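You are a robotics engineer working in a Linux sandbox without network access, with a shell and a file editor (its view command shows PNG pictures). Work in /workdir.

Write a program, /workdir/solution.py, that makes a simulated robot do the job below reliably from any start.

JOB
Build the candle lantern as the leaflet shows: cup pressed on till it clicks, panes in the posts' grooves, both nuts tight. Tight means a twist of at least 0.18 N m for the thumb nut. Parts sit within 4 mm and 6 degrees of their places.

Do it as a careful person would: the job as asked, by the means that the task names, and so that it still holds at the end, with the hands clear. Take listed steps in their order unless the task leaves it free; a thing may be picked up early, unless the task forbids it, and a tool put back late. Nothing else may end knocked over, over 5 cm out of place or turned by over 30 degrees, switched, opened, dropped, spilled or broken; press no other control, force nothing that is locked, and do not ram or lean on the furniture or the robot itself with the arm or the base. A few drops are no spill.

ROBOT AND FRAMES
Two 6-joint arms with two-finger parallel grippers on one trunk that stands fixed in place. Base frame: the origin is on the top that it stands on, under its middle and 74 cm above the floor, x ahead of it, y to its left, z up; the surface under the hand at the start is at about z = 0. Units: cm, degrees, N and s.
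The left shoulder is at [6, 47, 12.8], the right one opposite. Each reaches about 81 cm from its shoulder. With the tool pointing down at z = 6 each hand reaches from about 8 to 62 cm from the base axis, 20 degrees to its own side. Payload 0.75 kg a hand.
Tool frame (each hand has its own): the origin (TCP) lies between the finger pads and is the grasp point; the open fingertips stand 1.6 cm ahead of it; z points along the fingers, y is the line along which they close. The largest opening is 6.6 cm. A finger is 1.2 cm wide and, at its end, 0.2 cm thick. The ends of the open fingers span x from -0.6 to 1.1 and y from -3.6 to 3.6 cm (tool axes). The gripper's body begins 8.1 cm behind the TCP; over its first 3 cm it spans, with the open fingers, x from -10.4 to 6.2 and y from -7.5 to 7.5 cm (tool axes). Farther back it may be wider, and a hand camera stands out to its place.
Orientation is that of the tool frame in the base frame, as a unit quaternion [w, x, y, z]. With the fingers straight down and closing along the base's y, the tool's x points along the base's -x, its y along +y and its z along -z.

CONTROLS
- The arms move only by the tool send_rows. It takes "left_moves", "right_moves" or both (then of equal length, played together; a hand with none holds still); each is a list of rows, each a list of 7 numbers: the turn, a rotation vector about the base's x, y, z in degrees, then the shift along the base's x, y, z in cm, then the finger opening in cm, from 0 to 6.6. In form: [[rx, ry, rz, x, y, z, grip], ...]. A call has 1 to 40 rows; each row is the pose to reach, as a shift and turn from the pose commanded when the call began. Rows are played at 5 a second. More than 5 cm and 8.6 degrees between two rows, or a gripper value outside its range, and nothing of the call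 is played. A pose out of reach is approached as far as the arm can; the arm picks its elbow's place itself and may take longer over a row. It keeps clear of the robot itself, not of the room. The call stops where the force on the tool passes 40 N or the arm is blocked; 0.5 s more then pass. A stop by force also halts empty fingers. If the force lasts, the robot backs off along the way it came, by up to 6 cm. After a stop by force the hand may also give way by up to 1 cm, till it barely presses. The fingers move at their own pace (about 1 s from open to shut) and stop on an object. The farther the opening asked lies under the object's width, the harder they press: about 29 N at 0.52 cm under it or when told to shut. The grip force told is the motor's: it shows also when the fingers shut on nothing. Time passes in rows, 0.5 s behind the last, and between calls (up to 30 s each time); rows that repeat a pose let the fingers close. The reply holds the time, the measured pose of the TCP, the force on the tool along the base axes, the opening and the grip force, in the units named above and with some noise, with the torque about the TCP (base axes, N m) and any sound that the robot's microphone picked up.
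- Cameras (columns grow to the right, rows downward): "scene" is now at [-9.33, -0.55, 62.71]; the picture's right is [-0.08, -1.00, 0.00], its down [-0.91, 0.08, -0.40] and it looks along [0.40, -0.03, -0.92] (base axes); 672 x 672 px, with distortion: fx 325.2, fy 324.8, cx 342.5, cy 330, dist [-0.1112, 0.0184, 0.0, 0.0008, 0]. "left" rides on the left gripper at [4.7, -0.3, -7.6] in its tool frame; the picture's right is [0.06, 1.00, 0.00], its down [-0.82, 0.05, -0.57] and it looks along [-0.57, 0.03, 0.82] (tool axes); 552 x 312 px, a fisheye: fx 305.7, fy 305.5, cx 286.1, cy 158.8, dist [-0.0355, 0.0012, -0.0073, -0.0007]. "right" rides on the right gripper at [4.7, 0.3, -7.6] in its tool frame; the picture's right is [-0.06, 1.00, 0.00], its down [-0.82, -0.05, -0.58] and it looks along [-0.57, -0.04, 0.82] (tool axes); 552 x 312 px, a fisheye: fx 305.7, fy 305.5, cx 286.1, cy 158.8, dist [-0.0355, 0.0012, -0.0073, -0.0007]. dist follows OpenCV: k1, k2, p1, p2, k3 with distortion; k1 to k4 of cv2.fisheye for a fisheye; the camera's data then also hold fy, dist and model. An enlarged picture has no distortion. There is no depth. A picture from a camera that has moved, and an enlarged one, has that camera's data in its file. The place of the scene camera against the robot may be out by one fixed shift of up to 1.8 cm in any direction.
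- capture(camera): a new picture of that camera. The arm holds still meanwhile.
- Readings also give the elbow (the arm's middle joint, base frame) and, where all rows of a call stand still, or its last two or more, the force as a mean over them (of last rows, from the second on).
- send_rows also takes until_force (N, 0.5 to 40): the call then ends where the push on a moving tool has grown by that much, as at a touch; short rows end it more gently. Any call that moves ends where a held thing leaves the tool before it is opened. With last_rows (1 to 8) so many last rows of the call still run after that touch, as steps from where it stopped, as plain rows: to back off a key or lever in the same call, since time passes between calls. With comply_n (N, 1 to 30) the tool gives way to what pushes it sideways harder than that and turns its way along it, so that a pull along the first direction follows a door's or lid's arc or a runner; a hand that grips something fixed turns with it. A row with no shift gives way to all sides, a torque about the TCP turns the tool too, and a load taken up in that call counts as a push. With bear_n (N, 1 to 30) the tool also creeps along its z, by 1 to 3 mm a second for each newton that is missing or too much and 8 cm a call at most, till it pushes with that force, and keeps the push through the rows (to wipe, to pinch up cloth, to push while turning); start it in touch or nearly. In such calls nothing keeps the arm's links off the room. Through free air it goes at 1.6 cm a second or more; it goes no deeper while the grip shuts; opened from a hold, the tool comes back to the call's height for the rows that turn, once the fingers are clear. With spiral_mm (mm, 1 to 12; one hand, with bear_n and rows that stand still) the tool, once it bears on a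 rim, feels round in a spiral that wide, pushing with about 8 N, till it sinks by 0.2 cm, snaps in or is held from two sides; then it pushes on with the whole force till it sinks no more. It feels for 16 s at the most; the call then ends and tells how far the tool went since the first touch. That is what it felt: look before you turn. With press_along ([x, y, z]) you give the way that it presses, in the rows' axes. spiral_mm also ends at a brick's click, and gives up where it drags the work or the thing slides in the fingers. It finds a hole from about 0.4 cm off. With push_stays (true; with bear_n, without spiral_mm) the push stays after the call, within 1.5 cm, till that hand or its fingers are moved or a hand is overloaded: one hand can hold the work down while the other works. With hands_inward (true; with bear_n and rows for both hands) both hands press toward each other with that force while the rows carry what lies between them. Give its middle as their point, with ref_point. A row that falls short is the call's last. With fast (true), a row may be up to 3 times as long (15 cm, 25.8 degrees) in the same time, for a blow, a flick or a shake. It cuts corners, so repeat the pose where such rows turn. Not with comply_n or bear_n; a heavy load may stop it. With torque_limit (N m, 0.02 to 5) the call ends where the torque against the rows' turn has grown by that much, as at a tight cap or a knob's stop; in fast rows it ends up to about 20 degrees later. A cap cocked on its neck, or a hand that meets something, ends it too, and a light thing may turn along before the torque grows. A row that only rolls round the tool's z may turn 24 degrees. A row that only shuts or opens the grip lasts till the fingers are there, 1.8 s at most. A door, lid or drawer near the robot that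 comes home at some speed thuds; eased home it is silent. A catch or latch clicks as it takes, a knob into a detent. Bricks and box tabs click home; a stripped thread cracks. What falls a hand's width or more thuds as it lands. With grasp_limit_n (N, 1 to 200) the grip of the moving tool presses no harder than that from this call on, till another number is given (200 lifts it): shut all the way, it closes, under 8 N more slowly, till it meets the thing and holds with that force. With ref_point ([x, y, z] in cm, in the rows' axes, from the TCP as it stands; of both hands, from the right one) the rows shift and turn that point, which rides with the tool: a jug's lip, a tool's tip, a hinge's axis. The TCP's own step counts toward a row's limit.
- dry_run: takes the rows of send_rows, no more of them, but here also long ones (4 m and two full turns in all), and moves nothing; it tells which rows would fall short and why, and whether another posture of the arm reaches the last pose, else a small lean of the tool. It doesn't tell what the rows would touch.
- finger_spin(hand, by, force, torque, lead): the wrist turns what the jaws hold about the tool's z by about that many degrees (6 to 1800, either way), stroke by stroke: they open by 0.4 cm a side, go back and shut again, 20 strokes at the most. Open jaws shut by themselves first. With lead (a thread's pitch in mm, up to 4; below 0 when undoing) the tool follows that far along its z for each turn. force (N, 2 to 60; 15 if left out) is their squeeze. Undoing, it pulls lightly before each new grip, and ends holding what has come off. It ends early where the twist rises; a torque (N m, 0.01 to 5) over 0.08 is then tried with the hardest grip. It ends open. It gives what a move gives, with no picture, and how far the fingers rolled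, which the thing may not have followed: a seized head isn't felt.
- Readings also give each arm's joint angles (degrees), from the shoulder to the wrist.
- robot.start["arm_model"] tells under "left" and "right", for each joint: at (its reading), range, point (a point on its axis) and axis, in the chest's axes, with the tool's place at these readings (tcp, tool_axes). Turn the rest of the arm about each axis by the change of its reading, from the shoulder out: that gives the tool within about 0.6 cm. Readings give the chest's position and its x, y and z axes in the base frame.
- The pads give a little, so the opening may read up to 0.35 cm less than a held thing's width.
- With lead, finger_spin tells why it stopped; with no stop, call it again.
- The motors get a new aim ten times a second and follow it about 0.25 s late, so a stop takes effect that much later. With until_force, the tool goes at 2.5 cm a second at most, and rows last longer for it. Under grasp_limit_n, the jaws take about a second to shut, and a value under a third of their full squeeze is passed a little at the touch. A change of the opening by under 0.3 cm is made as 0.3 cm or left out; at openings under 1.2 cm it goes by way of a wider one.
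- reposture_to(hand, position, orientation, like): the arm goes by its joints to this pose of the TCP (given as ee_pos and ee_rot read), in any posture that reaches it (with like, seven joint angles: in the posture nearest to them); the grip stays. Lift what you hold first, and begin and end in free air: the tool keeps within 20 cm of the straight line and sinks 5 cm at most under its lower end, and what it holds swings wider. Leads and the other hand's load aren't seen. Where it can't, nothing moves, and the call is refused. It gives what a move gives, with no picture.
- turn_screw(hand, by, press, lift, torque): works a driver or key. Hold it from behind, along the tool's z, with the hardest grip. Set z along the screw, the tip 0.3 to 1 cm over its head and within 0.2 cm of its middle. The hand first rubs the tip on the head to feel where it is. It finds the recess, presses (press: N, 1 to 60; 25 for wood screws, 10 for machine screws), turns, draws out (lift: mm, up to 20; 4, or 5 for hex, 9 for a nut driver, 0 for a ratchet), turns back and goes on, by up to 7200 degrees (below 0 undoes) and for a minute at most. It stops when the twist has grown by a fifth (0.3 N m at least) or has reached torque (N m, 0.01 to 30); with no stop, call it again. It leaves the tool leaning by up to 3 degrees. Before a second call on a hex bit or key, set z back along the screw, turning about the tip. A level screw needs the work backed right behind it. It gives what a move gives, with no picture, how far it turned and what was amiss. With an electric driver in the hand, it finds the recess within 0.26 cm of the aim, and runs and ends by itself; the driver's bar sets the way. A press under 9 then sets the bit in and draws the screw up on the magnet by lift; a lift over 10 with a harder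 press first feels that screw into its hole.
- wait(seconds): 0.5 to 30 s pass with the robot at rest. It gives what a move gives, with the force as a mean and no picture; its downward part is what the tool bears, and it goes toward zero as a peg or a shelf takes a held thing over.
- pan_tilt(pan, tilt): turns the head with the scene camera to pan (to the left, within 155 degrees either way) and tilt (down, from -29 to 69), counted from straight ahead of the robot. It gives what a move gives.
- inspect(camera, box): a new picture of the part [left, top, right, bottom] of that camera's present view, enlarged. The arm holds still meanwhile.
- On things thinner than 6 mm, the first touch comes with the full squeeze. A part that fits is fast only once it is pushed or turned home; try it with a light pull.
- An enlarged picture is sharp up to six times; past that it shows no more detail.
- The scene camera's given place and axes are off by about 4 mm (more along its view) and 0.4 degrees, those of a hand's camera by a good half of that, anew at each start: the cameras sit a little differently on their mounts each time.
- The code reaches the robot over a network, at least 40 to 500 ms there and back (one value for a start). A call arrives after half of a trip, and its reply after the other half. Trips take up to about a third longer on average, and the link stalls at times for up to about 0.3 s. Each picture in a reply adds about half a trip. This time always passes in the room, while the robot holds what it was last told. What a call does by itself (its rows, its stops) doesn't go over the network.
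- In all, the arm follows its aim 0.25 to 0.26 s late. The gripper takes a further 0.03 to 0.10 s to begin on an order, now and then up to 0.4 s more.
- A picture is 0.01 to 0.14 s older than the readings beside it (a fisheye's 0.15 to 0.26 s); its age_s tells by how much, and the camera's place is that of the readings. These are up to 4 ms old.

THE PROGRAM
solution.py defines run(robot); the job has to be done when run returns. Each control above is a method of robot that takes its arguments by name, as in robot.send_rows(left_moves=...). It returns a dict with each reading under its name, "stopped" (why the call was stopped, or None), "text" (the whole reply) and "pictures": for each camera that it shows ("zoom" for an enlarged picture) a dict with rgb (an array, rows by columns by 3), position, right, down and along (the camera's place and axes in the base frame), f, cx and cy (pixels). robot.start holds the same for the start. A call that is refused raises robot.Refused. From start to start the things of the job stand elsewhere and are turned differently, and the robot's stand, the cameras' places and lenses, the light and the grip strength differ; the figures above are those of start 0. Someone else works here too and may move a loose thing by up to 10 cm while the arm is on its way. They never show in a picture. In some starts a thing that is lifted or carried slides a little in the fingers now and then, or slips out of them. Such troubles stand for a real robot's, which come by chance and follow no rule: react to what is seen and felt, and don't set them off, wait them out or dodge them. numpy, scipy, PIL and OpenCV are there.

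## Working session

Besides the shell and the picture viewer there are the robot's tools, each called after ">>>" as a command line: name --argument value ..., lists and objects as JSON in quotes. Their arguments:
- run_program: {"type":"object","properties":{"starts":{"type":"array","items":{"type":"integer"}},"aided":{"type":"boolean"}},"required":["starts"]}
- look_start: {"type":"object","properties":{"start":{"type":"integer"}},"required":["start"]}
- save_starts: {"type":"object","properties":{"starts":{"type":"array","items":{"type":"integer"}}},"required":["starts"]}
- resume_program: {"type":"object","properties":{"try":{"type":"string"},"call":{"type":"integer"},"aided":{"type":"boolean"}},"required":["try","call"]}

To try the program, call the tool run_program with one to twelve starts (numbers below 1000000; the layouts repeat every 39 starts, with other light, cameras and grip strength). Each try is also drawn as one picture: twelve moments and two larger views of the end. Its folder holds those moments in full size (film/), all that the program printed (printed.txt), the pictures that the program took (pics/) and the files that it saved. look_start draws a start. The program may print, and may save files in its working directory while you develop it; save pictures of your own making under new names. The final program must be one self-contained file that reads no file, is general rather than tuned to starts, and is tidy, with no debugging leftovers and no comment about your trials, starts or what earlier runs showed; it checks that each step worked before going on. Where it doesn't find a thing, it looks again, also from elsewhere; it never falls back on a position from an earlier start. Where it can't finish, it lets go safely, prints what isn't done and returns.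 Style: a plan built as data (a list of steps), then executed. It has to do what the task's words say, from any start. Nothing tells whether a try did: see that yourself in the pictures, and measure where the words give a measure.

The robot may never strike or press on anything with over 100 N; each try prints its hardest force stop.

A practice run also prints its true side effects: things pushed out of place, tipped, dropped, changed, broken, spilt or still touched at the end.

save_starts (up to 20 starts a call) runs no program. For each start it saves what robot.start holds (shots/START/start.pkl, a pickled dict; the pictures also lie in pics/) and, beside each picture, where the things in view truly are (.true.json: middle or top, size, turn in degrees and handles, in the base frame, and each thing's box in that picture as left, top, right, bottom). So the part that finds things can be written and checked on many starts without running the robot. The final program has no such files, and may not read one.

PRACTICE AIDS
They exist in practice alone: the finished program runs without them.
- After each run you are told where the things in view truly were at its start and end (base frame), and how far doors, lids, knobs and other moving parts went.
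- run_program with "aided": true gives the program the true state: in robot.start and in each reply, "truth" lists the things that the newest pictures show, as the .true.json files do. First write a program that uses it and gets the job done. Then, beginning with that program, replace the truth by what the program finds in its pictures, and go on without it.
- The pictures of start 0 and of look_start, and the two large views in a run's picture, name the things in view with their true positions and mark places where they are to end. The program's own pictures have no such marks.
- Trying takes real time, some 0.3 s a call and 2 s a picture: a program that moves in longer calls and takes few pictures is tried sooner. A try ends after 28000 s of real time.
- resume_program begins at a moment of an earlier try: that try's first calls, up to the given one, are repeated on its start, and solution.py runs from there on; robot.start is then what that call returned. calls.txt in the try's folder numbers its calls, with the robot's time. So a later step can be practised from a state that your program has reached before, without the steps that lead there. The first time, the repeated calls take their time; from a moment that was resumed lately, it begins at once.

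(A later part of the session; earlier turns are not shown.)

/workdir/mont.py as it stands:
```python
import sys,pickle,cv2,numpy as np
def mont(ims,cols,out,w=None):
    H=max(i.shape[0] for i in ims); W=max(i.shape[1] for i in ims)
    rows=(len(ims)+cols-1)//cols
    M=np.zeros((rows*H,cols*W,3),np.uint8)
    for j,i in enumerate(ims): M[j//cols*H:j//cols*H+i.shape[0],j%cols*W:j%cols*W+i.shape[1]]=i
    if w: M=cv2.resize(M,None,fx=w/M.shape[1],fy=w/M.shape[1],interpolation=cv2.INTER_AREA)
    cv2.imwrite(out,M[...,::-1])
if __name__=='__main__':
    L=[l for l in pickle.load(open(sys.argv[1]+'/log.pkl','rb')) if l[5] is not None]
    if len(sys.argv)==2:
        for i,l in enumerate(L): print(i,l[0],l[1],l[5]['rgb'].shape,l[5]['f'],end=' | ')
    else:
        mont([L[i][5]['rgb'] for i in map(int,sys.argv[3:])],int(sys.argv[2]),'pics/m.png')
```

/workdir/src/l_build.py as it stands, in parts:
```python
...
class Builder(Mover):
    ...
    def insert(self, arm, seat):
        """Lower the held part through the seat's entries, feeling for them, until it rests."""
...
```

```bash
cd /workdir && grep -A28 "learn the arms' errors  cpu" runs/034_start42/log.txt | cut -c1-200 | head -24; awk -F'[][ ]' '$2>=300' runs/034_start39/log.txt | cut -c1-230 | head -90
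```

```text
[17 9s] ===== learn the arms' errors  cpu 11
[19 31s] look l FAIL base 0.00/0 | hand [0. 0. 0. 0. 0. 0.] | base [0. 0. 0. 0. 0. 0.] 0.0s
[21 36s] look l FAIL base 0.00/0 | hand [0. 0. 0. 0. 0. 0.] | base [0. 0. 0. 0. 0. 0.] 0.0s
[23 42s] look l FAIL base 0.00/0 | hand [0. 0. 0. 0. 0. 0.] | base [0. 0. 0. 0. 0. 0.] 0.0s
[25 47s] look l FAIL base 0.00/0 | hand [0. 0. 0. 0. 0. 0.] | base [0. 0. 0. 0. 0. 0.] 0.0s
[27 56s] look l FAIL frame 0.00/0 | hand [0. 0. 0. 0. 0. 0.] | frame [0. 0. 0. 0. 0. 0.] 0.0s
[29 61s] look l FAIL frame 0.00/0 | hand [0. 0. 0. 0. 0. 0.] | frame [0. 0. 0. 0. 0. 0.] 0.0s
[29 61s] PRINT learn the arms' errors: the left camera does not see the parts where the head saw them
[31 66s] still frame 0.97 1.0 [ 0.02 -0.02]
[31 66s] still base 0.9 1.0 [-0.02  0.  ]
[31 66s] still post rack 0.73 1.0 [0.02 0.02]
[31 66s] still pane rack 0.69 1.0 [-0.05  0.02]
[31 66s] still hood 0.9 1.0 [ 0.02 -0.  ]
[31 66s] still strap 0.88 1.0 [-0.09  0.02]
[31 66s] still cup 0.69 1.0 [0.05 0.03]
[31 66s] still candle 0.87 1.0 [0.03 0.01]
[31 66s] still nut 0.86 1.0 [ 0.01 -0.01]
[31 66s] still nut 0.93 1.0 [-0.02 -0.03]
[33 71s] look l FAIL base 0.00/0 | hand [0. 0. 0. 0. 0. 0.] | base [0. 0. 0. 0. 0. 0.] 0.0s
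[35 76s] look l FAIL base 0.00/0 | hand [0. 0. 0. 0. 0. 0.] | base [0. 0. 0. 0. 0. 0.] 0.0s
[37 83s] look l FAIL base 0.00/0 | hand [0. 0. 0. 0. 0. 0.] | base [0. 0. 0. 0. 0. 0.] 0.0s
[39 88s] look l FAIL base 0.00/0 | hand [0. 0. 0. 0. 0. 0.] | base [0. 0. 0. 0. 0. 0.] 0.0s
[41 96s] look l FAIL frame 0.00/0 | hand [0. 0. 0. 0. 0. 0.] | frame [0. 0. 0. 0. 0. 0.] 0.0s
[43 101s] look l FAIL frame 0.00/0 | hand [0. 0. 0. 0. 0. 0.] | frame [0. 0. 0. 0. 0. 0.] 0.0s
[303 618s] look r OK nut 0.89/77 | hand [ 0.01 -0.01 -0.01 -0.    0.   -0.  ] | nut [-0.04  0.04  0.   -0.   -0.   -0.  ] 0.1s
[306 628s] look l OK base 0.72/68 cup 0.68/11 candle 0.86/24 post 0.74/123 | hand [-0.   -0.01 -0.01  0.01 -0.06 -0.  ] | base [ 0.01  0.07  0.   -0.    0.    0.04] 0.4s
[308 635s] look r OK base 0.72/30 cup 0.00/0 candle 0.00/0 post 0.85/73 | hand [ 0.    0.01 -0.   -0.03 -0.03 -0.01] | base [-0.06 -0.12  0.    0.    0.   -0.03] 0.2s
[309 635s] look l OK base 0.72/65 cup 0.67/12 candle 0.83/24 post 0.76/123 | hand [-0.   -0.02 -0.    0.   -0.03 -0.01] | base [ 0.03  0.14  0.   -0.    0.   -0.  ] 0.4s
[313 643s] look r OK base 0.72/30 cup 0.00/0 candle 0.00/0 post 0.83/75 | hand [ 0.    0.01  0.01 -0.02 -0.01 -0.01] | base [-0.   -0.08 -0.    0.    0.    0.06] 0.3s
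[327 676s] look - OK base 0.85/266 cup 0.64/101 candle 0.83/49 post 0.72/222 | hand  | base [-0.07 -0.02  0.   -0.    0.    0.01] 0.6s
[327 676s] WAY pane 2 right 3.5
[330 687s] look r OK pane 0.97/60 pane r 0.47/74 | hand [ 0.   -0.01 -0.03  0.04  0.04  0.01] | pane [ 0.    0.01  0.   -0.84 -0.   -0.08] | pane rack [-0.01  0.07  0.   -0.   -0.   -0.01] 0.2s
[332 690s] look r OK pane 0.93/77 pane r 0.49/77 | hand [-0.   -0.01 -0.05 -0.03  0.03  0.01] | pane [-0.   -0.    0.01  0.01 -0.07  0.15] | pane rack [-0.    0.01  0.   -0.   -0.    0.  ] 0.2s
[340 708s] look - OK pane 0.58/197 | hand  | pane [-0.15 -0.14 -1.05 -1.51  0.72  0.6 ] 0.7s
[340 708s] look r OK pane 0.57/203 base 0.79/338 cup 0.68/116 candle 0.80/64 | hand [0.   0.   0.01 0.08 0.08 0.18] | pane [ 0.   -0.   -0.02 -0.08 -0.05 -0.15] | base [-0.01 -0.01  0.   -0.    0.    0.03] 0.9s
[343 713s] look r OK pane 0.55/207 base 0.82/344 cup 0.69/113 candle 0.79/65 | hand [ 0.03  0.01  0.03 -0.02  0.03  0.04] | pane [ 0.01 -0.    0.06  0.09 -0.24 -0.08] | base [ 0.   -0.    0.   -0.    0.   -0.02] 1.1s
[346 721s] entry 14.5 1.0385630412335267 [ 0.01  0.06 15.09  0.59 -0.62  0.22]
[349 722s] look r OK pane 0.53/208 base 0.84/343 cup 0.66/107 candle 0.45/66 | hand [-0.02  0.02  0.   -0.03  0.06 -0.02] | pane [-0.01  0.02  0.02 -0.35 -0.49 -0.03] | base [-0.06 -0.03 -0.    0.    0.   -0.21] 1.2s
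[352 730s] entry 14.5 1.0053933869384117 [-0.16  0.29 15.06  0.63 -0.24  0.22]
[355 732s] look r OK pane 0.55/207 base 0.85/344 cup 0.68/105 candle 0.77/66 | hand [ 0.   -0.01 -0.02 -0.   -0.01  0.  ] | pane [ 0.   -0.01 -0.01 -0.95 -0.8  -0.08] | base [-0.01  0.    0.   -0.   -0.   -0.04] 1.1s
[358 740s] entry 14.5 1.006861988453359 [ 0.04  0.16 15.06  0.94 -0.31  0.29]
[363 745s] look r OK pane 0.56/206 base 0.83/339 cup 0.67/100 candle 0.78/64 | hand [ 0.01  0.02 -0.01  0.01 -0.01  0.01] | pane [-0.01  0.01  0.01 -0.76 -0.75 -0.07] | base [ 0.   -0.   -0.    0.   -0.    0.01] 1.0s
[366 752s] entry 14.5 0.9032628553426463 [ 0.01  0.27 14.95  0.99 -0.28  0.32]
[369 754s] look r OK pane 0.45/210 base 0.84/333 cup 0.66/94 candle 0.77/59 | hand [-0.01 -0.02 -0.01  0.02 -0.01 -0.03] | pane [ 0.02 -0.02  0.   -0.48 -0.36 -0.06] | base [-0.   -0.    0.   -0.    0.   -0.03] 1.1s
[372 762s] entry 14.5 0.9494582704715242 [ 0.01  0.1  15.    0.59 -0.28  0.14]
[376 765s] look r OK pane 0.48/211 base 0.83/328 cup 0.67/90 candle 0.76/58 | hand [-0.01 -0.02 -0.01 -0.01  0.    0.  ] | pane [ 0.01 -0.01 -0.01 -0.38 -0.28 -0.03] | base [-0.  0. -0. -0. -0.  0.] 1.1s
[379 773s] entry 14.5 0.8326699080176319 [ 0.07  0.16 14.88  0.74 -0.43  0.71]
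[383 777s] look r OK pane 0.45/211 base 0.81/327 cup 0.67/90 candle 0.76/58 | hand [ 0.    0.    0.01  0.02  0.   -0.01] | pane [ 0.01 -0.01  0.   -0.49 -0.43 -0.03] | base [ 0.    0.   -0.    0.   -0.    0.01] 1.2s
[386 784s] entry 14.5 0.8852336374163627 [ 0.25  0.15 14.94  0.7  -0.39  0.22]
[390 788s] look r OK pane 0.44/211 base 0.84/322 cup 0.67/89 candle 0.77/56 | hand [-0.01  0.01  0.01 -0.    0.01  0.02] | pane [-0.    0.    0.01 -0.44 -0.42 -0.04] | base [ 0.    0.   -0.    0.   -0.    0.03] 1.2s
[393 796s] entry 14.5 0.8719777578859755 [ 0.2   0.22 14.92  0.85 -0.29  0.23]
[394 797s] PRINT slide pane 1 in: the pane does not go in
[397 802s] still frame 0.94 1.0 [0.   0.02]
[397 802s] still base 0.66 1.0 [0.   0.01]
[397 802s] still post rack 0.89 1.0 [-0.07  0.07]
[397 802s] still pane rack 0.71 0.99 [-0.03 -0.1 ]
[397 802s] still hood 0.87 1.0 [-0.   -0.04]
[397 802s] still strap 0.9 1.0 [-0.09  0.04]
[397 802s] still nut 0.92 1.0 [-0.02 -0.02]
[397 802s] still nut 0.91 1.0 [-0.03 -0.01]
[400 804s] look - OK pane 0.71/189 | hand  | pane [ 0.18  0.01 -1.45 -2.26 -2.72 -0.23] 0.3s
[400 804s] look r OK pane 0.73/186 base 0.84/305 cup 0.66/81 candle 0.83/47 | hand [-0.    0.02 -0.01 -0.03 -0.01  0.02] | pane [ 0.    0.01 -0.04 -0.15 -0.16 -0.12] | base [-0.   -0.    0.   -0.   -0.    0.05] 0.7s
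[405 812s] look r OK pane 0.72/198 base 0.82/297 cup 0.66/79 candle 0.80/41 | hand [-0.01  0.02 -0.   -0.   -0.03  0.  ] | pane [-0.    0.   -0.02  0.02 -0.03  0.  ] | base [ 0.   -0.    0.    0.   -0.   -0.02] 0.8s
[411 825s] entry 14.5 0.09427592198528245 [-0.32  0.16 14.14  0.23  0.14  0.64]
[415 828s] look r FAIL pane 0.18/194 base 0.85/302 cup 0.60/86 candle 0.76/43 | hand [0. 0. 0. 0. 0. 0.] | pane [0. 0. 0. 0. 0. 0.] | base [0. 0. 0. 0. 0. 0.] 0.9s
[415 828s] PRINT slide pane 1 in: the pane or the lantern is not where it should be
[419 837s] still frame 0.94 1.0 [-0.    0.02]
[419 837s] still base 0.67 1.0 [ 0.01 -0.  ]
[419 837s] still post rack 0.89 1.0 [-0.08  0.07]
[419 837s] still pane rack 0.71 1.0 [-0.03 -0.09]
[419 837s] still hood 0.87 1.0 [-0.   -0.04]
[419 837s] still strap 0.9 1.0 [-0.09  0.04]
[419 837s] still nut 0.92 1.0 [-0.02 -0.02]
[419 837s] still nut 0.91 1.0 [-0.03 -0.01]
[422 840s] look - FAIL pane 0.31/191 | hand  | pane [0. 0. 0. 0. 0. 0.] 0.3s
[422 840s] look r FAIL pane 0.32/195 base 0.87/290 cup 0.64/76 candle 0.81/41 | hand [0. 0. 0. 0. 0. 0.] | pane [0. 0. 0. 0. 0. 0.] | base [0. 0. 0. 0. 0. 0.] 0.6s
[422 840s] PRINT slide pane 1 in: the pane or the lantern is not where it should be
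[424 844s] still frame 0.94 1.0 [-0.    0.02]
[424 844s] still base 0.67 1.0 [ 0.01 -0.  ]
[424 844s] still post rack 0.89 1.0 [-0.08  0.07]
[424 844s] still pane rack 0.72 1.0 [-0.03 -0.1 ]
[424 844s] still hood 0.87 1.0 [-0.   -0.04]
[424 844s] still strap 0.9 1.0 [-0.09  0.04]
[424 844s] still nut 0.92 1.0 [-0.02 -0.02]
[424 844s] still nut 0.9 1.0 [-0.04 -0.  ]
[427 847s] look - FAIL pane 0.28/189 | hand  | pane [0. 0. 0. 0. 0. 0.] 0.3s
[427 847s] look r FAIL pane 0.24/197 base 0.86/285 cup 0.63/76 candle 0.80/40 | hand [0. 0. 0. 0. 0. 0.] | pane [0. 0. 0. 0. 0. 0.] | base [0. 0. 0. 0. 0. 0.] 0.6s
[427 847s] PRINT slide pane 1 in: the pane or the lantern is not where it should be
[429 851s] still frame 0.94 1.0 [-0.    0.02]
[429 851s] still base 0.67 1.0 [ 0.01 -0.  ]
[429 851s] still post rack 0.89 1.0 [-0.07  0.07]
[429 851s] still pane rack 0.72 1.0 [-0.03 -0.1 ]
[429 851s] still hood 0.87 1.0 [-0.   -0.04]
[429 851s] still strap 0.9 1.0 [-0.09  0.04]
[429 851s] still nut 0.92 1.0 [-0.03 -0.02]
[429 851s] still nut 0.91 1.0 [-0.04 -0.01]
[432 854s] look - FAIL pane 0.35/192 | hand  | pane [0. 0. 0. 0. 0. 0.] 0.3s
[432 854s] look r FAIL pane 0.28/196 base 0.85/286 cup 0.65/75 candle 0.79/40 | hand [0. 0. 0. 0. 0. 0.] | pane [0. 0. 0. 0. 0. 0.] | base [0. 0. 0. 0. 0. 0.] 0.6s
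[432 854s] PRINT slide pane 1 in: the pane or the lantern is not where it should be
[435 860s] look - OK pane 0.42/196 | hand  | pane [ 0.23  0.09 -0.14  0.92 -9.48 -1.17] 0.4s
[442 874s] look r FAIL pane 0.13/49 | hand [0. 0. 0. 0. 0. 0.] | pane [0. 0. 0. 0. 0. 0.] 0.1s
[442 874s] PRINT let go: the pane is not where it was
[445 884s] still frame 0.94 1.0 [-0.    0.02]
[445 884s] still base 0.68 1.0 [-0.  0.]
[445 884s] still post rack 0.89 1.0 [-0.07  0.07]
[445 884s] still pane rack 0.73 1.0 [-0.03 -0.09]
[445 884s] still hood 0.88 1.0 [-0.   -0.05]
[445 884s] still strap 0.9 1.0 [-0.09  0.03]
[445 884s] still nut 0.93 1.0 [-0.02 -0.02]
[445 884s] still nut 0.93 1.0 [-0.02 -0.03]
[445 884s] still pane 0.19 1.0 [-0.    0.16]
[445 884s] pane 0.82 0.58 [ 50.46 -65.5 ] 134.0
[445 884s] pane 0.81 0.55 [ 49.79 -64.19] 143.0
[446 884s] look - OK pane 0.51/126 | hand  | pane [-0.14 -0.02 -0.   -0.    0.   -1.73] 0.3s
```

```bash
cd /workdir && ls -l --time-style=+%H:%M runs/034_start44/state_* | awk '{print $6,$7}' | sed 's/runs.*state_//' | sort | tr '\n' ' '; echo; python - <<'EOF'
import json
for l in open('/workdir/runs/034_start39/truth.txt'):
    n,T=json.loads(l)
    if 330<=n<=436:
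        p=[t for t in T if 'pane' in t[0] and (t[1][2]>7.5 or t[1][1]<-33)]
        print(n,p)
EOF
python - <<'EOF'
import sys; sys.path.insert(0,'/workdir')
from mont import *
mont([cv2.imread('/workdir/runs/034_start39/ov/%04d.jpg'%n)[...,::-1] for n in (340,415)],1,'/workdir/pics/m.png')
EOF
```

```text
01:59 0.pkl 01:59 5.pkl 02:00 17.pkl 02:01 42.pkl 02:02 81.pkl 02:04 115.pkl 02:06 166.pkl 02:07 196.pkl 02:09 235.pkl 02:11 283.pkl 02:16 380.pkl 02:20 438.pkl 02:22 488.pkl 02:25 539.pkl 02:28 587.pkl 02:29 615.pkl 02:32 653.pkl 02:34 694.pkl 02:36 728.pkl 02:43 818.pkl 03:01 1013.pkl 03:20 1166.pkl 03:24 1226.pkl 
330 [['glass pane', [35.5, -34.4, 7.0], 0.0, 1, [0.5, 13.4]]]
332 [['glass pane', [35.5, -34.4, 7.0], 0.0, 1, [0.5, 13.4]]]
339 [['glass pane', [19.9, -3.1, 21.7], 135.0, 2, [15.1, 28.3]]]
340 [['glass pane', [19.9, -3.1, 21.7], 135.0, 2, [15.1, 28.3]]]
342 [['glass pane', [19.7, -2.8, 21.6], 135.0, 3, [15.0, 28.1]]]
343 [['glass pane', [19.7, -2.8, 21.6], 135.0, 3, [15.0, 28.1]]]
348 [['glass pane', [19.5, -2.8, 21.6], 135.0, 3, [15.0, 28.2]]]
349 [['glass pane', [19.5, -2.8, 21.5], 135.0, 3, [14.9, 28.1]]]
354 [['glass pane', [19.5, -2.9, 21.5], 134.0, 4, [14.8, 28.2]]]
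355 [['glass pane', [19.5, -2.9, 21.5], 134.0, 3, [14.8, 28.2]]]
362 [['glass pane', [19.7, -2.9, 21.5], 134.0, 4, [14.9, 28.2]]]
363 [['glass pane', [19.7, -2.9, 21.5], 134.0, 4, [14.9, 28.2]]]
368 [['glass pane', [19.7, -3.1, 21.5], 134.0, 4, [14.8, 28.3]]]
369 [['glass pane', [19.7, -3.1, 21.5], 134.0, 4, [14.8, 28.3]]]
375 [['glass pane', [19.6, -3.1, 21.5], 133.0, 4, [14.8, 28.2]]]
376 [['glass pane', [19.6, -3.1, 21.5], 133.0, 4, [14.8, 28.2]]]
382 [['glass pane', [19.6, -3.2, 21.5], 133.0, 5, [14.8, 28.3]]]
383 [['glass pane', [19.6, -3.2, 21.5], 133.0, 5, [14.8, 28.3]]]
389 [['glass pane', [19.6, -3.0, 21.5], 133.0, 5, [14.7, 28.2]]]
390 [['glass pane', [19.6, -3.0, 21.5], 133.0, 5, [14.7, 28.2]]]
397 [['glass pane', [19.7, -3.0, 23.7], 133.0, 5, [16.9, 30.4]]]
399 [['glass pane', [19.6, -3.1, 22.8], 133.0, 5, [16.1, 29.6]]]
400 [['glass pane', [19.6, -3.1, 22.8], 133.0, 5, [16.1, 29.6]]]
404 [['glass pane', [19.3, -2.9, 23.1], 134.0, 2, [16.5, 29.6]]]
405 [['glass pane', [19.3, -2.9, 23.1], 134.0, 2, [16.5, 29.6]]]
414 [['glass pane', [19.8, -3.7, 21.8], 135.0, 19, [14.3, 29.2]]]
415 [['glass pane', [19.8, -3.8, 21.7], 135.0, 19, [14.3, 29.2]]]
419 [['glass pane', [20.4, -4.0, 25.0], 134.0, 20, [17.5, 32.5]]]
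421 [['glass pane', [20.7, -4.2, 24.5], 134.0, 20, [17.0, 32.0]]]
422 [['glass pane', [20.7, -4.2, 24.5], 134.0, 20, [17.0, 32.0]]]
424 [['glass pane', [20.7, -4.3, 24.5], 134.0, 20, [17.1, 32.0]]]
426 [['glass pane', [20.6, -4.1, 24.8], 134.0, 20, [17.3, 32.2]]]
427 [['glass pane', [20.6, -4.1, 24.8], 134.0, 20, [17.3, 32.2]]]
429 [['glass pane', [20.6, -4.1, 24.8], 134.0, 19, [17.4, 32.3]]]
431 [['glass pane', [20.7, -4.3, 24.9], 134.0, 20, [17.4, 32.3]]]
432 [['glass pane', [20.7, -4.3, 24.9], 134.0, 20, [17.4, 32.3]]]
434 [['glass pane', [33.3, -12.6, 8.6], 180.0, 20, [1.1, 16.1]]]
435 [['glass pane', [33.3, -12.6, 8.6], 180.0, 20, [1.1, 16.1]]]
```

View /workdir/pics/m.png

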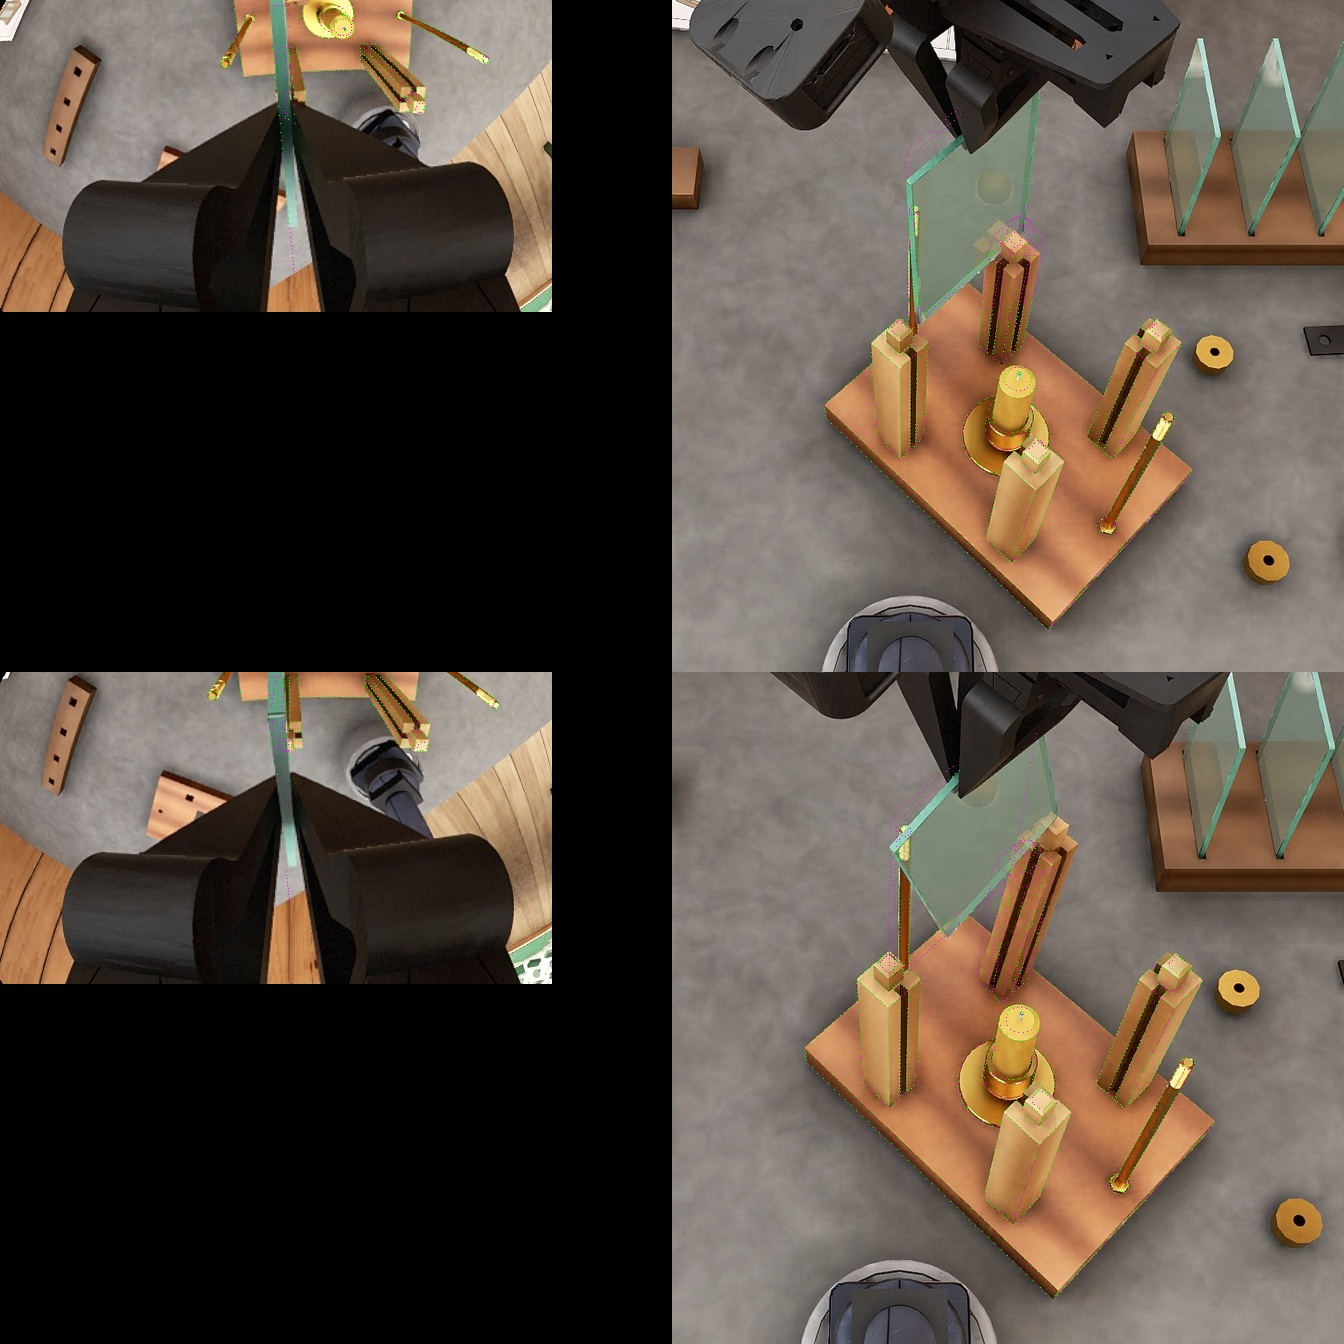

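```bash
cd /workdir && for s in 39 44 46; do echo == $s; grep -E "look - (OK|FAIL) (cup|candle|post|pane|frame|hood|strap|nut) [0-9./]+ \| hand" runs/034_start$s/log.txt | awk -F'[][ ]' '$2>45' | sed 's/| hand  | [a-z]*//' | cut -c1-100 | head -22; done; grep -B7 -A22 "missed the hood" runs/034_start46/log.txt | cut -c1-200; grep -E "WAY|SHIFT|CARRY" runs/034_start46/log.txt
```

```text
== 39
[56 129s] look - OK cup 0.71/267  [-0.04  0.05  0.12  0.27  0.57  0.2 ] 0.4s
[111 234s] look - OK candle 0.73/112  [ 0.02 -0.01 -0.09  0.41 -0.    0.07] 0.5s
[166 358s] look - OK post 0.71/335  [ 0.01  0.04  0.07  0.08 -0.4  -0.31] 0.5s
[197 418s] look - OK post 0.72/278  [-0.02 -0.05  0.02 -0.24 -0.46 -0.28] 0.7s
[233 480s] look - OK post 0.76/359  [-0.   -0.06 -0.03 -0.07 -0.75 -0.06] 0.4s
[265 536s] look - OK post 0.74/312  [-0.01 -0.04  0.02 -0.26 -0.66 -0.43] 0.4s
[296 606s] look - OK nut 0.81/99  [ 0.01 -0.03 -0.01 -0.32 -0.1   0.  ] 0.4s
[340 708s] look - OK pane 0.58/197  [-0.15 -0.14 -1.05 -1.51  0.72  0.6 ] 0.7s
[400 804s] look - OK pane 0.71/189  [ 0.18  0.01 -1.45 -2.26 -2.72 -0.23] 0.3s
[422 840s] look - FAIL pane 0.31/191  [0. 0. 0. 0. 0. 0.] 0.3s
[427 847s] look - FAIL pane 0.28/189  [0. 0. 0. 0. 0. 0.] 0.3s
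[432 854s] look - FAIL pane 0.35/192  [0. 0. 0. 0. 0. 0.] 0.3s
[435 860s] look - OK pane 0.42/196  [ 0.23  0.09 -0.14  0.92 -9.48 -1.17] 0.4s
[446 884s] look - OK pane 0.51/126  [-0.14 -0.02 -0.   -0.    0.   -1.73] 0.3s
== 44
[54 104s] look - OK cup 0.68/253  [ 0.04  0.05  0.05 -0.14  0.58 -0.1 ] 0.4s
[94 164s] look - OK candle 0.80/106  [ 0.06  0.09 -0.03  0.1  -0.01 -0.  ] 0.7s
[149 270s] look - OK post 0.71/365  [ 0.02 -0.03 -0.19  0.37  0.33  0.34] 0.4s
[179 316s] look - OK post 0.65/298  [-0.01  0.08 -0.01  0.13  0.41  0.19] 0.4s
[211 364s] look - OK post 0.71/278  [ 0.02  0.05 -0.    0.09  0.69 -0.35] 0.4s
[250 421s] look - OK post 0.67/217  [ 0.03  0.01  0.   -0.18  0.96 -0.17] 0.5s
[297 494s] look - OK nut 0.80/82  [ 0.04  0.08 -0.08  0.52  0.01  0.  ] 0.2s
[340 576s] look - OK pane 0.82/175  [ 0.01 -0.   -0.65 -0.3  -0.23 -0.23] 0.4s
[392 656s] look - OK pane 0.78/165  [-0.01 -0.01  0.08  0.07  0.36 -0.11] 0.6s
[451 742s] look - OK pane 0.67/174  [ 0.02 -0.01 -0.04 -0.2   0.48 -0.12] 0.4s
[500 816s] look - OK pane 0.77/129  [ 0.12 -0.1   0.12  0.52  0.93  0.09] 0.5s
[553 901s] look - OK frame 0.72/285  [ 0.   -0.01  0.02  0.18  0.33 -0.01] 0.4s
[601 973s] look - OK hood 0.78/384  [0.01 0.02 0.02 0.12 0.01 0.36] 0.4s
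[628 1015s] look - OK strap 0.70/297  [ 0.2   0.16  0.11 -0.29  2.11 -0.39] 0.7s
[665 1068s] look - OK nut 0.76/94  [ 0.03  0.03 -0.12 -0.29  0.28 -0.02] 0.4s
[709 1135s] look - OK nut 0.77/79  [ 0.05  0.05 -0.06  0.2  -0.23  0.02] 0.2s
== 46
[60 117s] look - OK cup 0.67/266  [ 0.02 -0.01  0.05 -0.24  0.44  0.02] 0.4s
[116 196s] look - OK candle 0.82/121  [ 0.01  0.    0.03 -0.12 -0.62 -0.03] 0.4s
[169 292s] look - OK post 0.78/374  [ 0.16  0.07 -0.04 -0.72 -0.51 -0.14] 0.4s
[206 352s] look - OK post 0.69/250  [ 0.1   0.06  0.01 -0.43 -0.07  0.37] 0.7s
[235 396s] look - OK post 0.70/458  [ 0.    0.02 -0.03 -0.02  0.17 -0.18] 0.4s
[262 439s] look - OK post 0.63/328  [ 0.06  0.05  0.01  0.45 -0.01  1.13] 0.3s
[292 489s] look - OK strap 0.70/399  [ 0.14  0.03  0.02  0.13  0.85 -0.21] 0.4s
[331 557s] look - OK hood 0.69/488  [-0.06 -0.06 -0.03 -0.2  -0.06  0.09] 0.4s
[376 648s] look - OK pane 0.81/179  [ 0.03  0.01  0.01 -0.71 -0.22 -0.06] 0.6s
[437 741s] look - OK pane 0.75/169  [ 0.04  0.01  0.08  0.23  0.41 -0.05] 0.6s
[485 813s] look - OK pane 0.73/179  [ 0.01 -0.01  0.06  0.25  0.14  0.27] 0.6s
[282 476s] look r OK strap 0.92/57 | hand [ 0.   -0.01 -0.04 -0.03 -0.   -0.01] | strap [ 0.   -0.02  0.    0.   -0.   -0.06] 0.1s
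[284 478s] look r OK strap 0.97/59 | hand [ 0.   -0.01 -0.02 -0.02  0.01 -0.  ] | strap [-0.    0.01  0.    0.   -0.   -0.04] 0.2s
[292 489s] look - OK strap 0.70/399 | hand  | strap [ 0.14  0.03  0.02  0.13  0.85 -0.21] 0.4s
[302 504s] look r OK strap 0.96/58 | hand [ 0.02  0.02 -0.01 -0.02 -0.   -0.01] | strap [-0.13 -0.11  0.    0.   -0.    0.34] 0.1s
[302 504s] SHIFT hood right 0.9 [32. -7.] [ 32. -28.]
[304 508s] look r OK hood 0.82/175 | hand [-0.01  0.    0.02  0.08 -0.16  0.  ] | hood [ 0.08 -0.02 -0.   -0.    0.    0.01] 0.1s
[306 510s] look r OK hood 0.85/216 | hand [-0.01 -0.   -0.01  0.05 -0.1   0.  ] | hood [ 0.01  0.    0.   -0.    0.   -0.  ] 0.1s
[311 518s] PRINT slide pane 1 in: the fingers missed the hood
[317 531s] still frame 0.94 1.0 [-0.03 -0.  ]
[317 531s] still base 0.75 1.0 [-0.03 -0.02]
[317 531s] still post rack 0.89 0.93 [-0.03  0.01]
[317 531s] still pane rack 0.67 1.0 [-0.01 -0.1 ]
[317 531s] still hood 0.89 1.0 [-0.04 -0.03]
[317 531s] still strap 0.86 1.0 [-0.08  0.06]
[317 531s] still nut 0.91 1.0 [-0.01 -0.03]
[317 531s] still nut 0.91 1.0 [-0.01 -0.02]
[317 531s] CARRY 1.6 [16. -6.] 45.0 -60 1.5 [35, 35] ['hood']
[317 531s] SHIFT hood right 1.0 [32. -7.] [ 32. -28.]
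[319 540s] look r OK hood 0.84/178 | hand [-0.    0.   -0.01  0.02 -0.03 -0.  ] | hood [ 0.04 -0.02  0.   -0.    0.    0.08] 0.1s
[323 545s] look r OK hood 0.86/217 | hand [ 0.   -0.   -0.   -0.   -0.03 -0.  ] | hood [-0.01  0.    0.    0.    0.    0.02] 0.1s
[331 557s] look - OK hood 0.69/488 | hand  | hood [-0.06 -0.06 -0.03 -0.2  -0.06  0.09] 0.4s
[340 571s] look r OK hood 0.87/210 | hand [-0.13 -0.02 -0.01  0.01 -0.02 -0.16] | hood [ 0.94 -0.02  0.    0.    0.    6.12] 0.2s
[343 579s] look l OK base 0.78/56 cup 0.55/32 candle 0.74/31 post 0.64/93 | hand [ 0.   -0.    0.   -0.01  0.07 -0.  ] | base [-0.    0.08 -0.   -0.   -0.    0.  ] 0.4s
[345 585s] look r OK base 0.80/60 cup 0.60/20 candle 0.69/26 post 0.83/71 | hand [-0.    0.01  0.05  0.05  0.12  0.01] | base [ 0.04 -0.14 -0.    0.   -0.   -0.29] 0.4s
[346 585s] look l OK base 0.79/56 cup 0.56/32 candle 0.78/31 post 0.67/93 | hand [ 0.01 -0.01  0.   -0.01  0.01 -0.01] | base [-0.04  0.11 -0.   -0.   -0.    0.28] 0.4s
[349 590s] look r OK base 0.78/59 cup 0.52/18 candle 0.77/26 post 0.82/73 | hand [-0.01  0.01 -0.   -0.01  0.03  0.02] | base [ 0.04 -0.06  0.    0.   -0.   -0.25] 0.4s
[362 618s] look - OK base 0.85/272 cup 0.67/106 candle 0.83/52 post 0.80/269 | hand  | base [-0.04 -0.05  0.   -0.    0.    0.59] 0.6s
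[362 618s] WAY pane 4 right 3.5
[365 628s] look r OK pane 0.86/58 pane r 0.45/73 | hand [ 0.   -0.01 -0.03  0.01  0.03  0.02] | pane [-0.    0.01  0.   -0.67 -0.05 -0.02] | pane rack [-0.01  0.07  0.   -0.   -0.   -0.19] 0.2s
[368 632s] look r OK pane 0.86/77 pane r 0.41/72 | hand [ 0.02 -0.01 -0.04 -0.01  0.02  0.01] | pane [-0.   -0.    0.01  0.   -0.15  0.11] | pane rack [-0.01  0.    0.   -0.   -0.   -0.01] 0.2s
[42 86s] WAY cup left 1.2
[100 172s] WAY candle left 0.9
[133 219s] CARRY 0.3 [35.5 14. ] 105.0 15 1.5 [35, 35] []
[154 262s] WAY post 3 left 1.3
[192 324s] WAY post 2 left 1.2
[222 375s] WAY post 4 left 1.0
[249 416s] WAY post 1 left 1.0
[279 463s] CARRY 2.5 [16. -6.] 45.0 -60 1.5 [35, 35] ['hood', 'strap']
[279 463s] SHIFT strap right 1.0 [ 25. -18.] [ 28. -20.]
[302 504s] SHIFT hood right 0.9 [32. -7.] [ 32. -28.]
[317 531s] CARRY 1.6 [16. -6.] 45.0 -60 1.5 [35, 35] ['hood']
[317 531s] SHIFT hood right 1.0 [32. -7.] [ 32. -28.]
[362 618s] WAY pane 4 right 3.5
[421 711s] WAY pane 1 right 1.5
[473 792s] WAY pane 3 right 1.4
```

```bash
cd /workdir && sed -n 330,342p runs/034_start39/calls.txt | cut -c1-200; sed -n 305,314p runs/034_start46/calls.txt | cut -c1-160;  sed -n 323,341p runs/034_start46/calls.txt | cut -c1-160; python - <<'EOF'
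import sys,json; sys.path.insert(0,'/workdir')
from mont import *
for l in open('/workdir/runs/034_start46/truth.txt'):
    n,T=json.loads(l)
    if 304<=n<=345: print(n,[t for t in T if 'hood' in t[0]])
mont([cv2.imread('/workdir/runs/034_start46/ov/%04d.jpg'%n)[...,::-1] for n in (331,340)],1,'/workdir/pics/m.png',1100)
EOF
```

```text
330 687.7 s capture
331 690.2 s send_rows
332 690.6 s capture
333 693.8 s send_rows
334 695.5 s send_rows
335 697.2 s send_rows
336 699.0 s send_rows
337 701.7 s send_rows
338 708.1 s send_rows
339 708.5 s capture
340 709.1 s inspect
341 713.1 s send_rows
342 713.5 s capture
305 510.4 s send_rows
306 510.5 s capture
307 512.5 s send_rows
308 513.9 s send_rows
309 515.4 s send_rows
310 516.9 s send_rows
311 518.3 s send_rows
312 519.8 s send_rows
313 521.7 s send_rows
314 523.8 s send_rows
323 544.8 s capture
324 546.7 s send_rows
325 548.2 s send_rows
326 549.8 s send_rows
327 551.2 s send_rows
328 553.3 s send_rows
329 557.4 s send_rows
330 557.5 s capture
331 557.8 s inspect
332 559.9 s send_rows
333 561.4 s send_rows
334 562.9 s send_rows
335 564.4 s send_rows
336 565.9 s send_rows
337 567.3 s send_rows
338 568.9 s send_rows
339 571.4 s send_rows
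340 571.5 s capture
341 575.5 s send_rows
304 [['copper hood', [31.4, -6.8, 2.8], 27.0, 0, [0.0, 5.6]]]
306 [['copper hood', [31.4, -6.8, 2.8], 27.0, 0, [0.0, 5.6]]]
317 [['copper hood', [31.5, -6.8, 2.8], 27.0, 0, [0.0, 5.6]]]
319 [['copper hood', [31.5, -6.8, 2.8], 27.0, 0, [0.0, 5.6]]]
323 [['copper hood', [31.5, -6.8, 2.8], 27.0, 0, [0.0, 5.6]]]
330 [['copper hood', [31.8, -28.1, 5.6], 28.0, 0, [2.8, 8.4]]]
331 [['copper hood', [31.8, -28.1, 5.6], 28.0, 0, [2.8, 8.4]]]
340 [['copper hood', [32.8, -27.8, 2.8], 34.0, 0, [0.0, 5.6]]]
343 [['copper hood', [32.8, -27.8, 2.8], 34.0, 0, [0.0, 5.6]]]
345 [['copper hood', [32.8, -27.8, 2.8], 34.0, 0, [0.0, 5.6]]]
```

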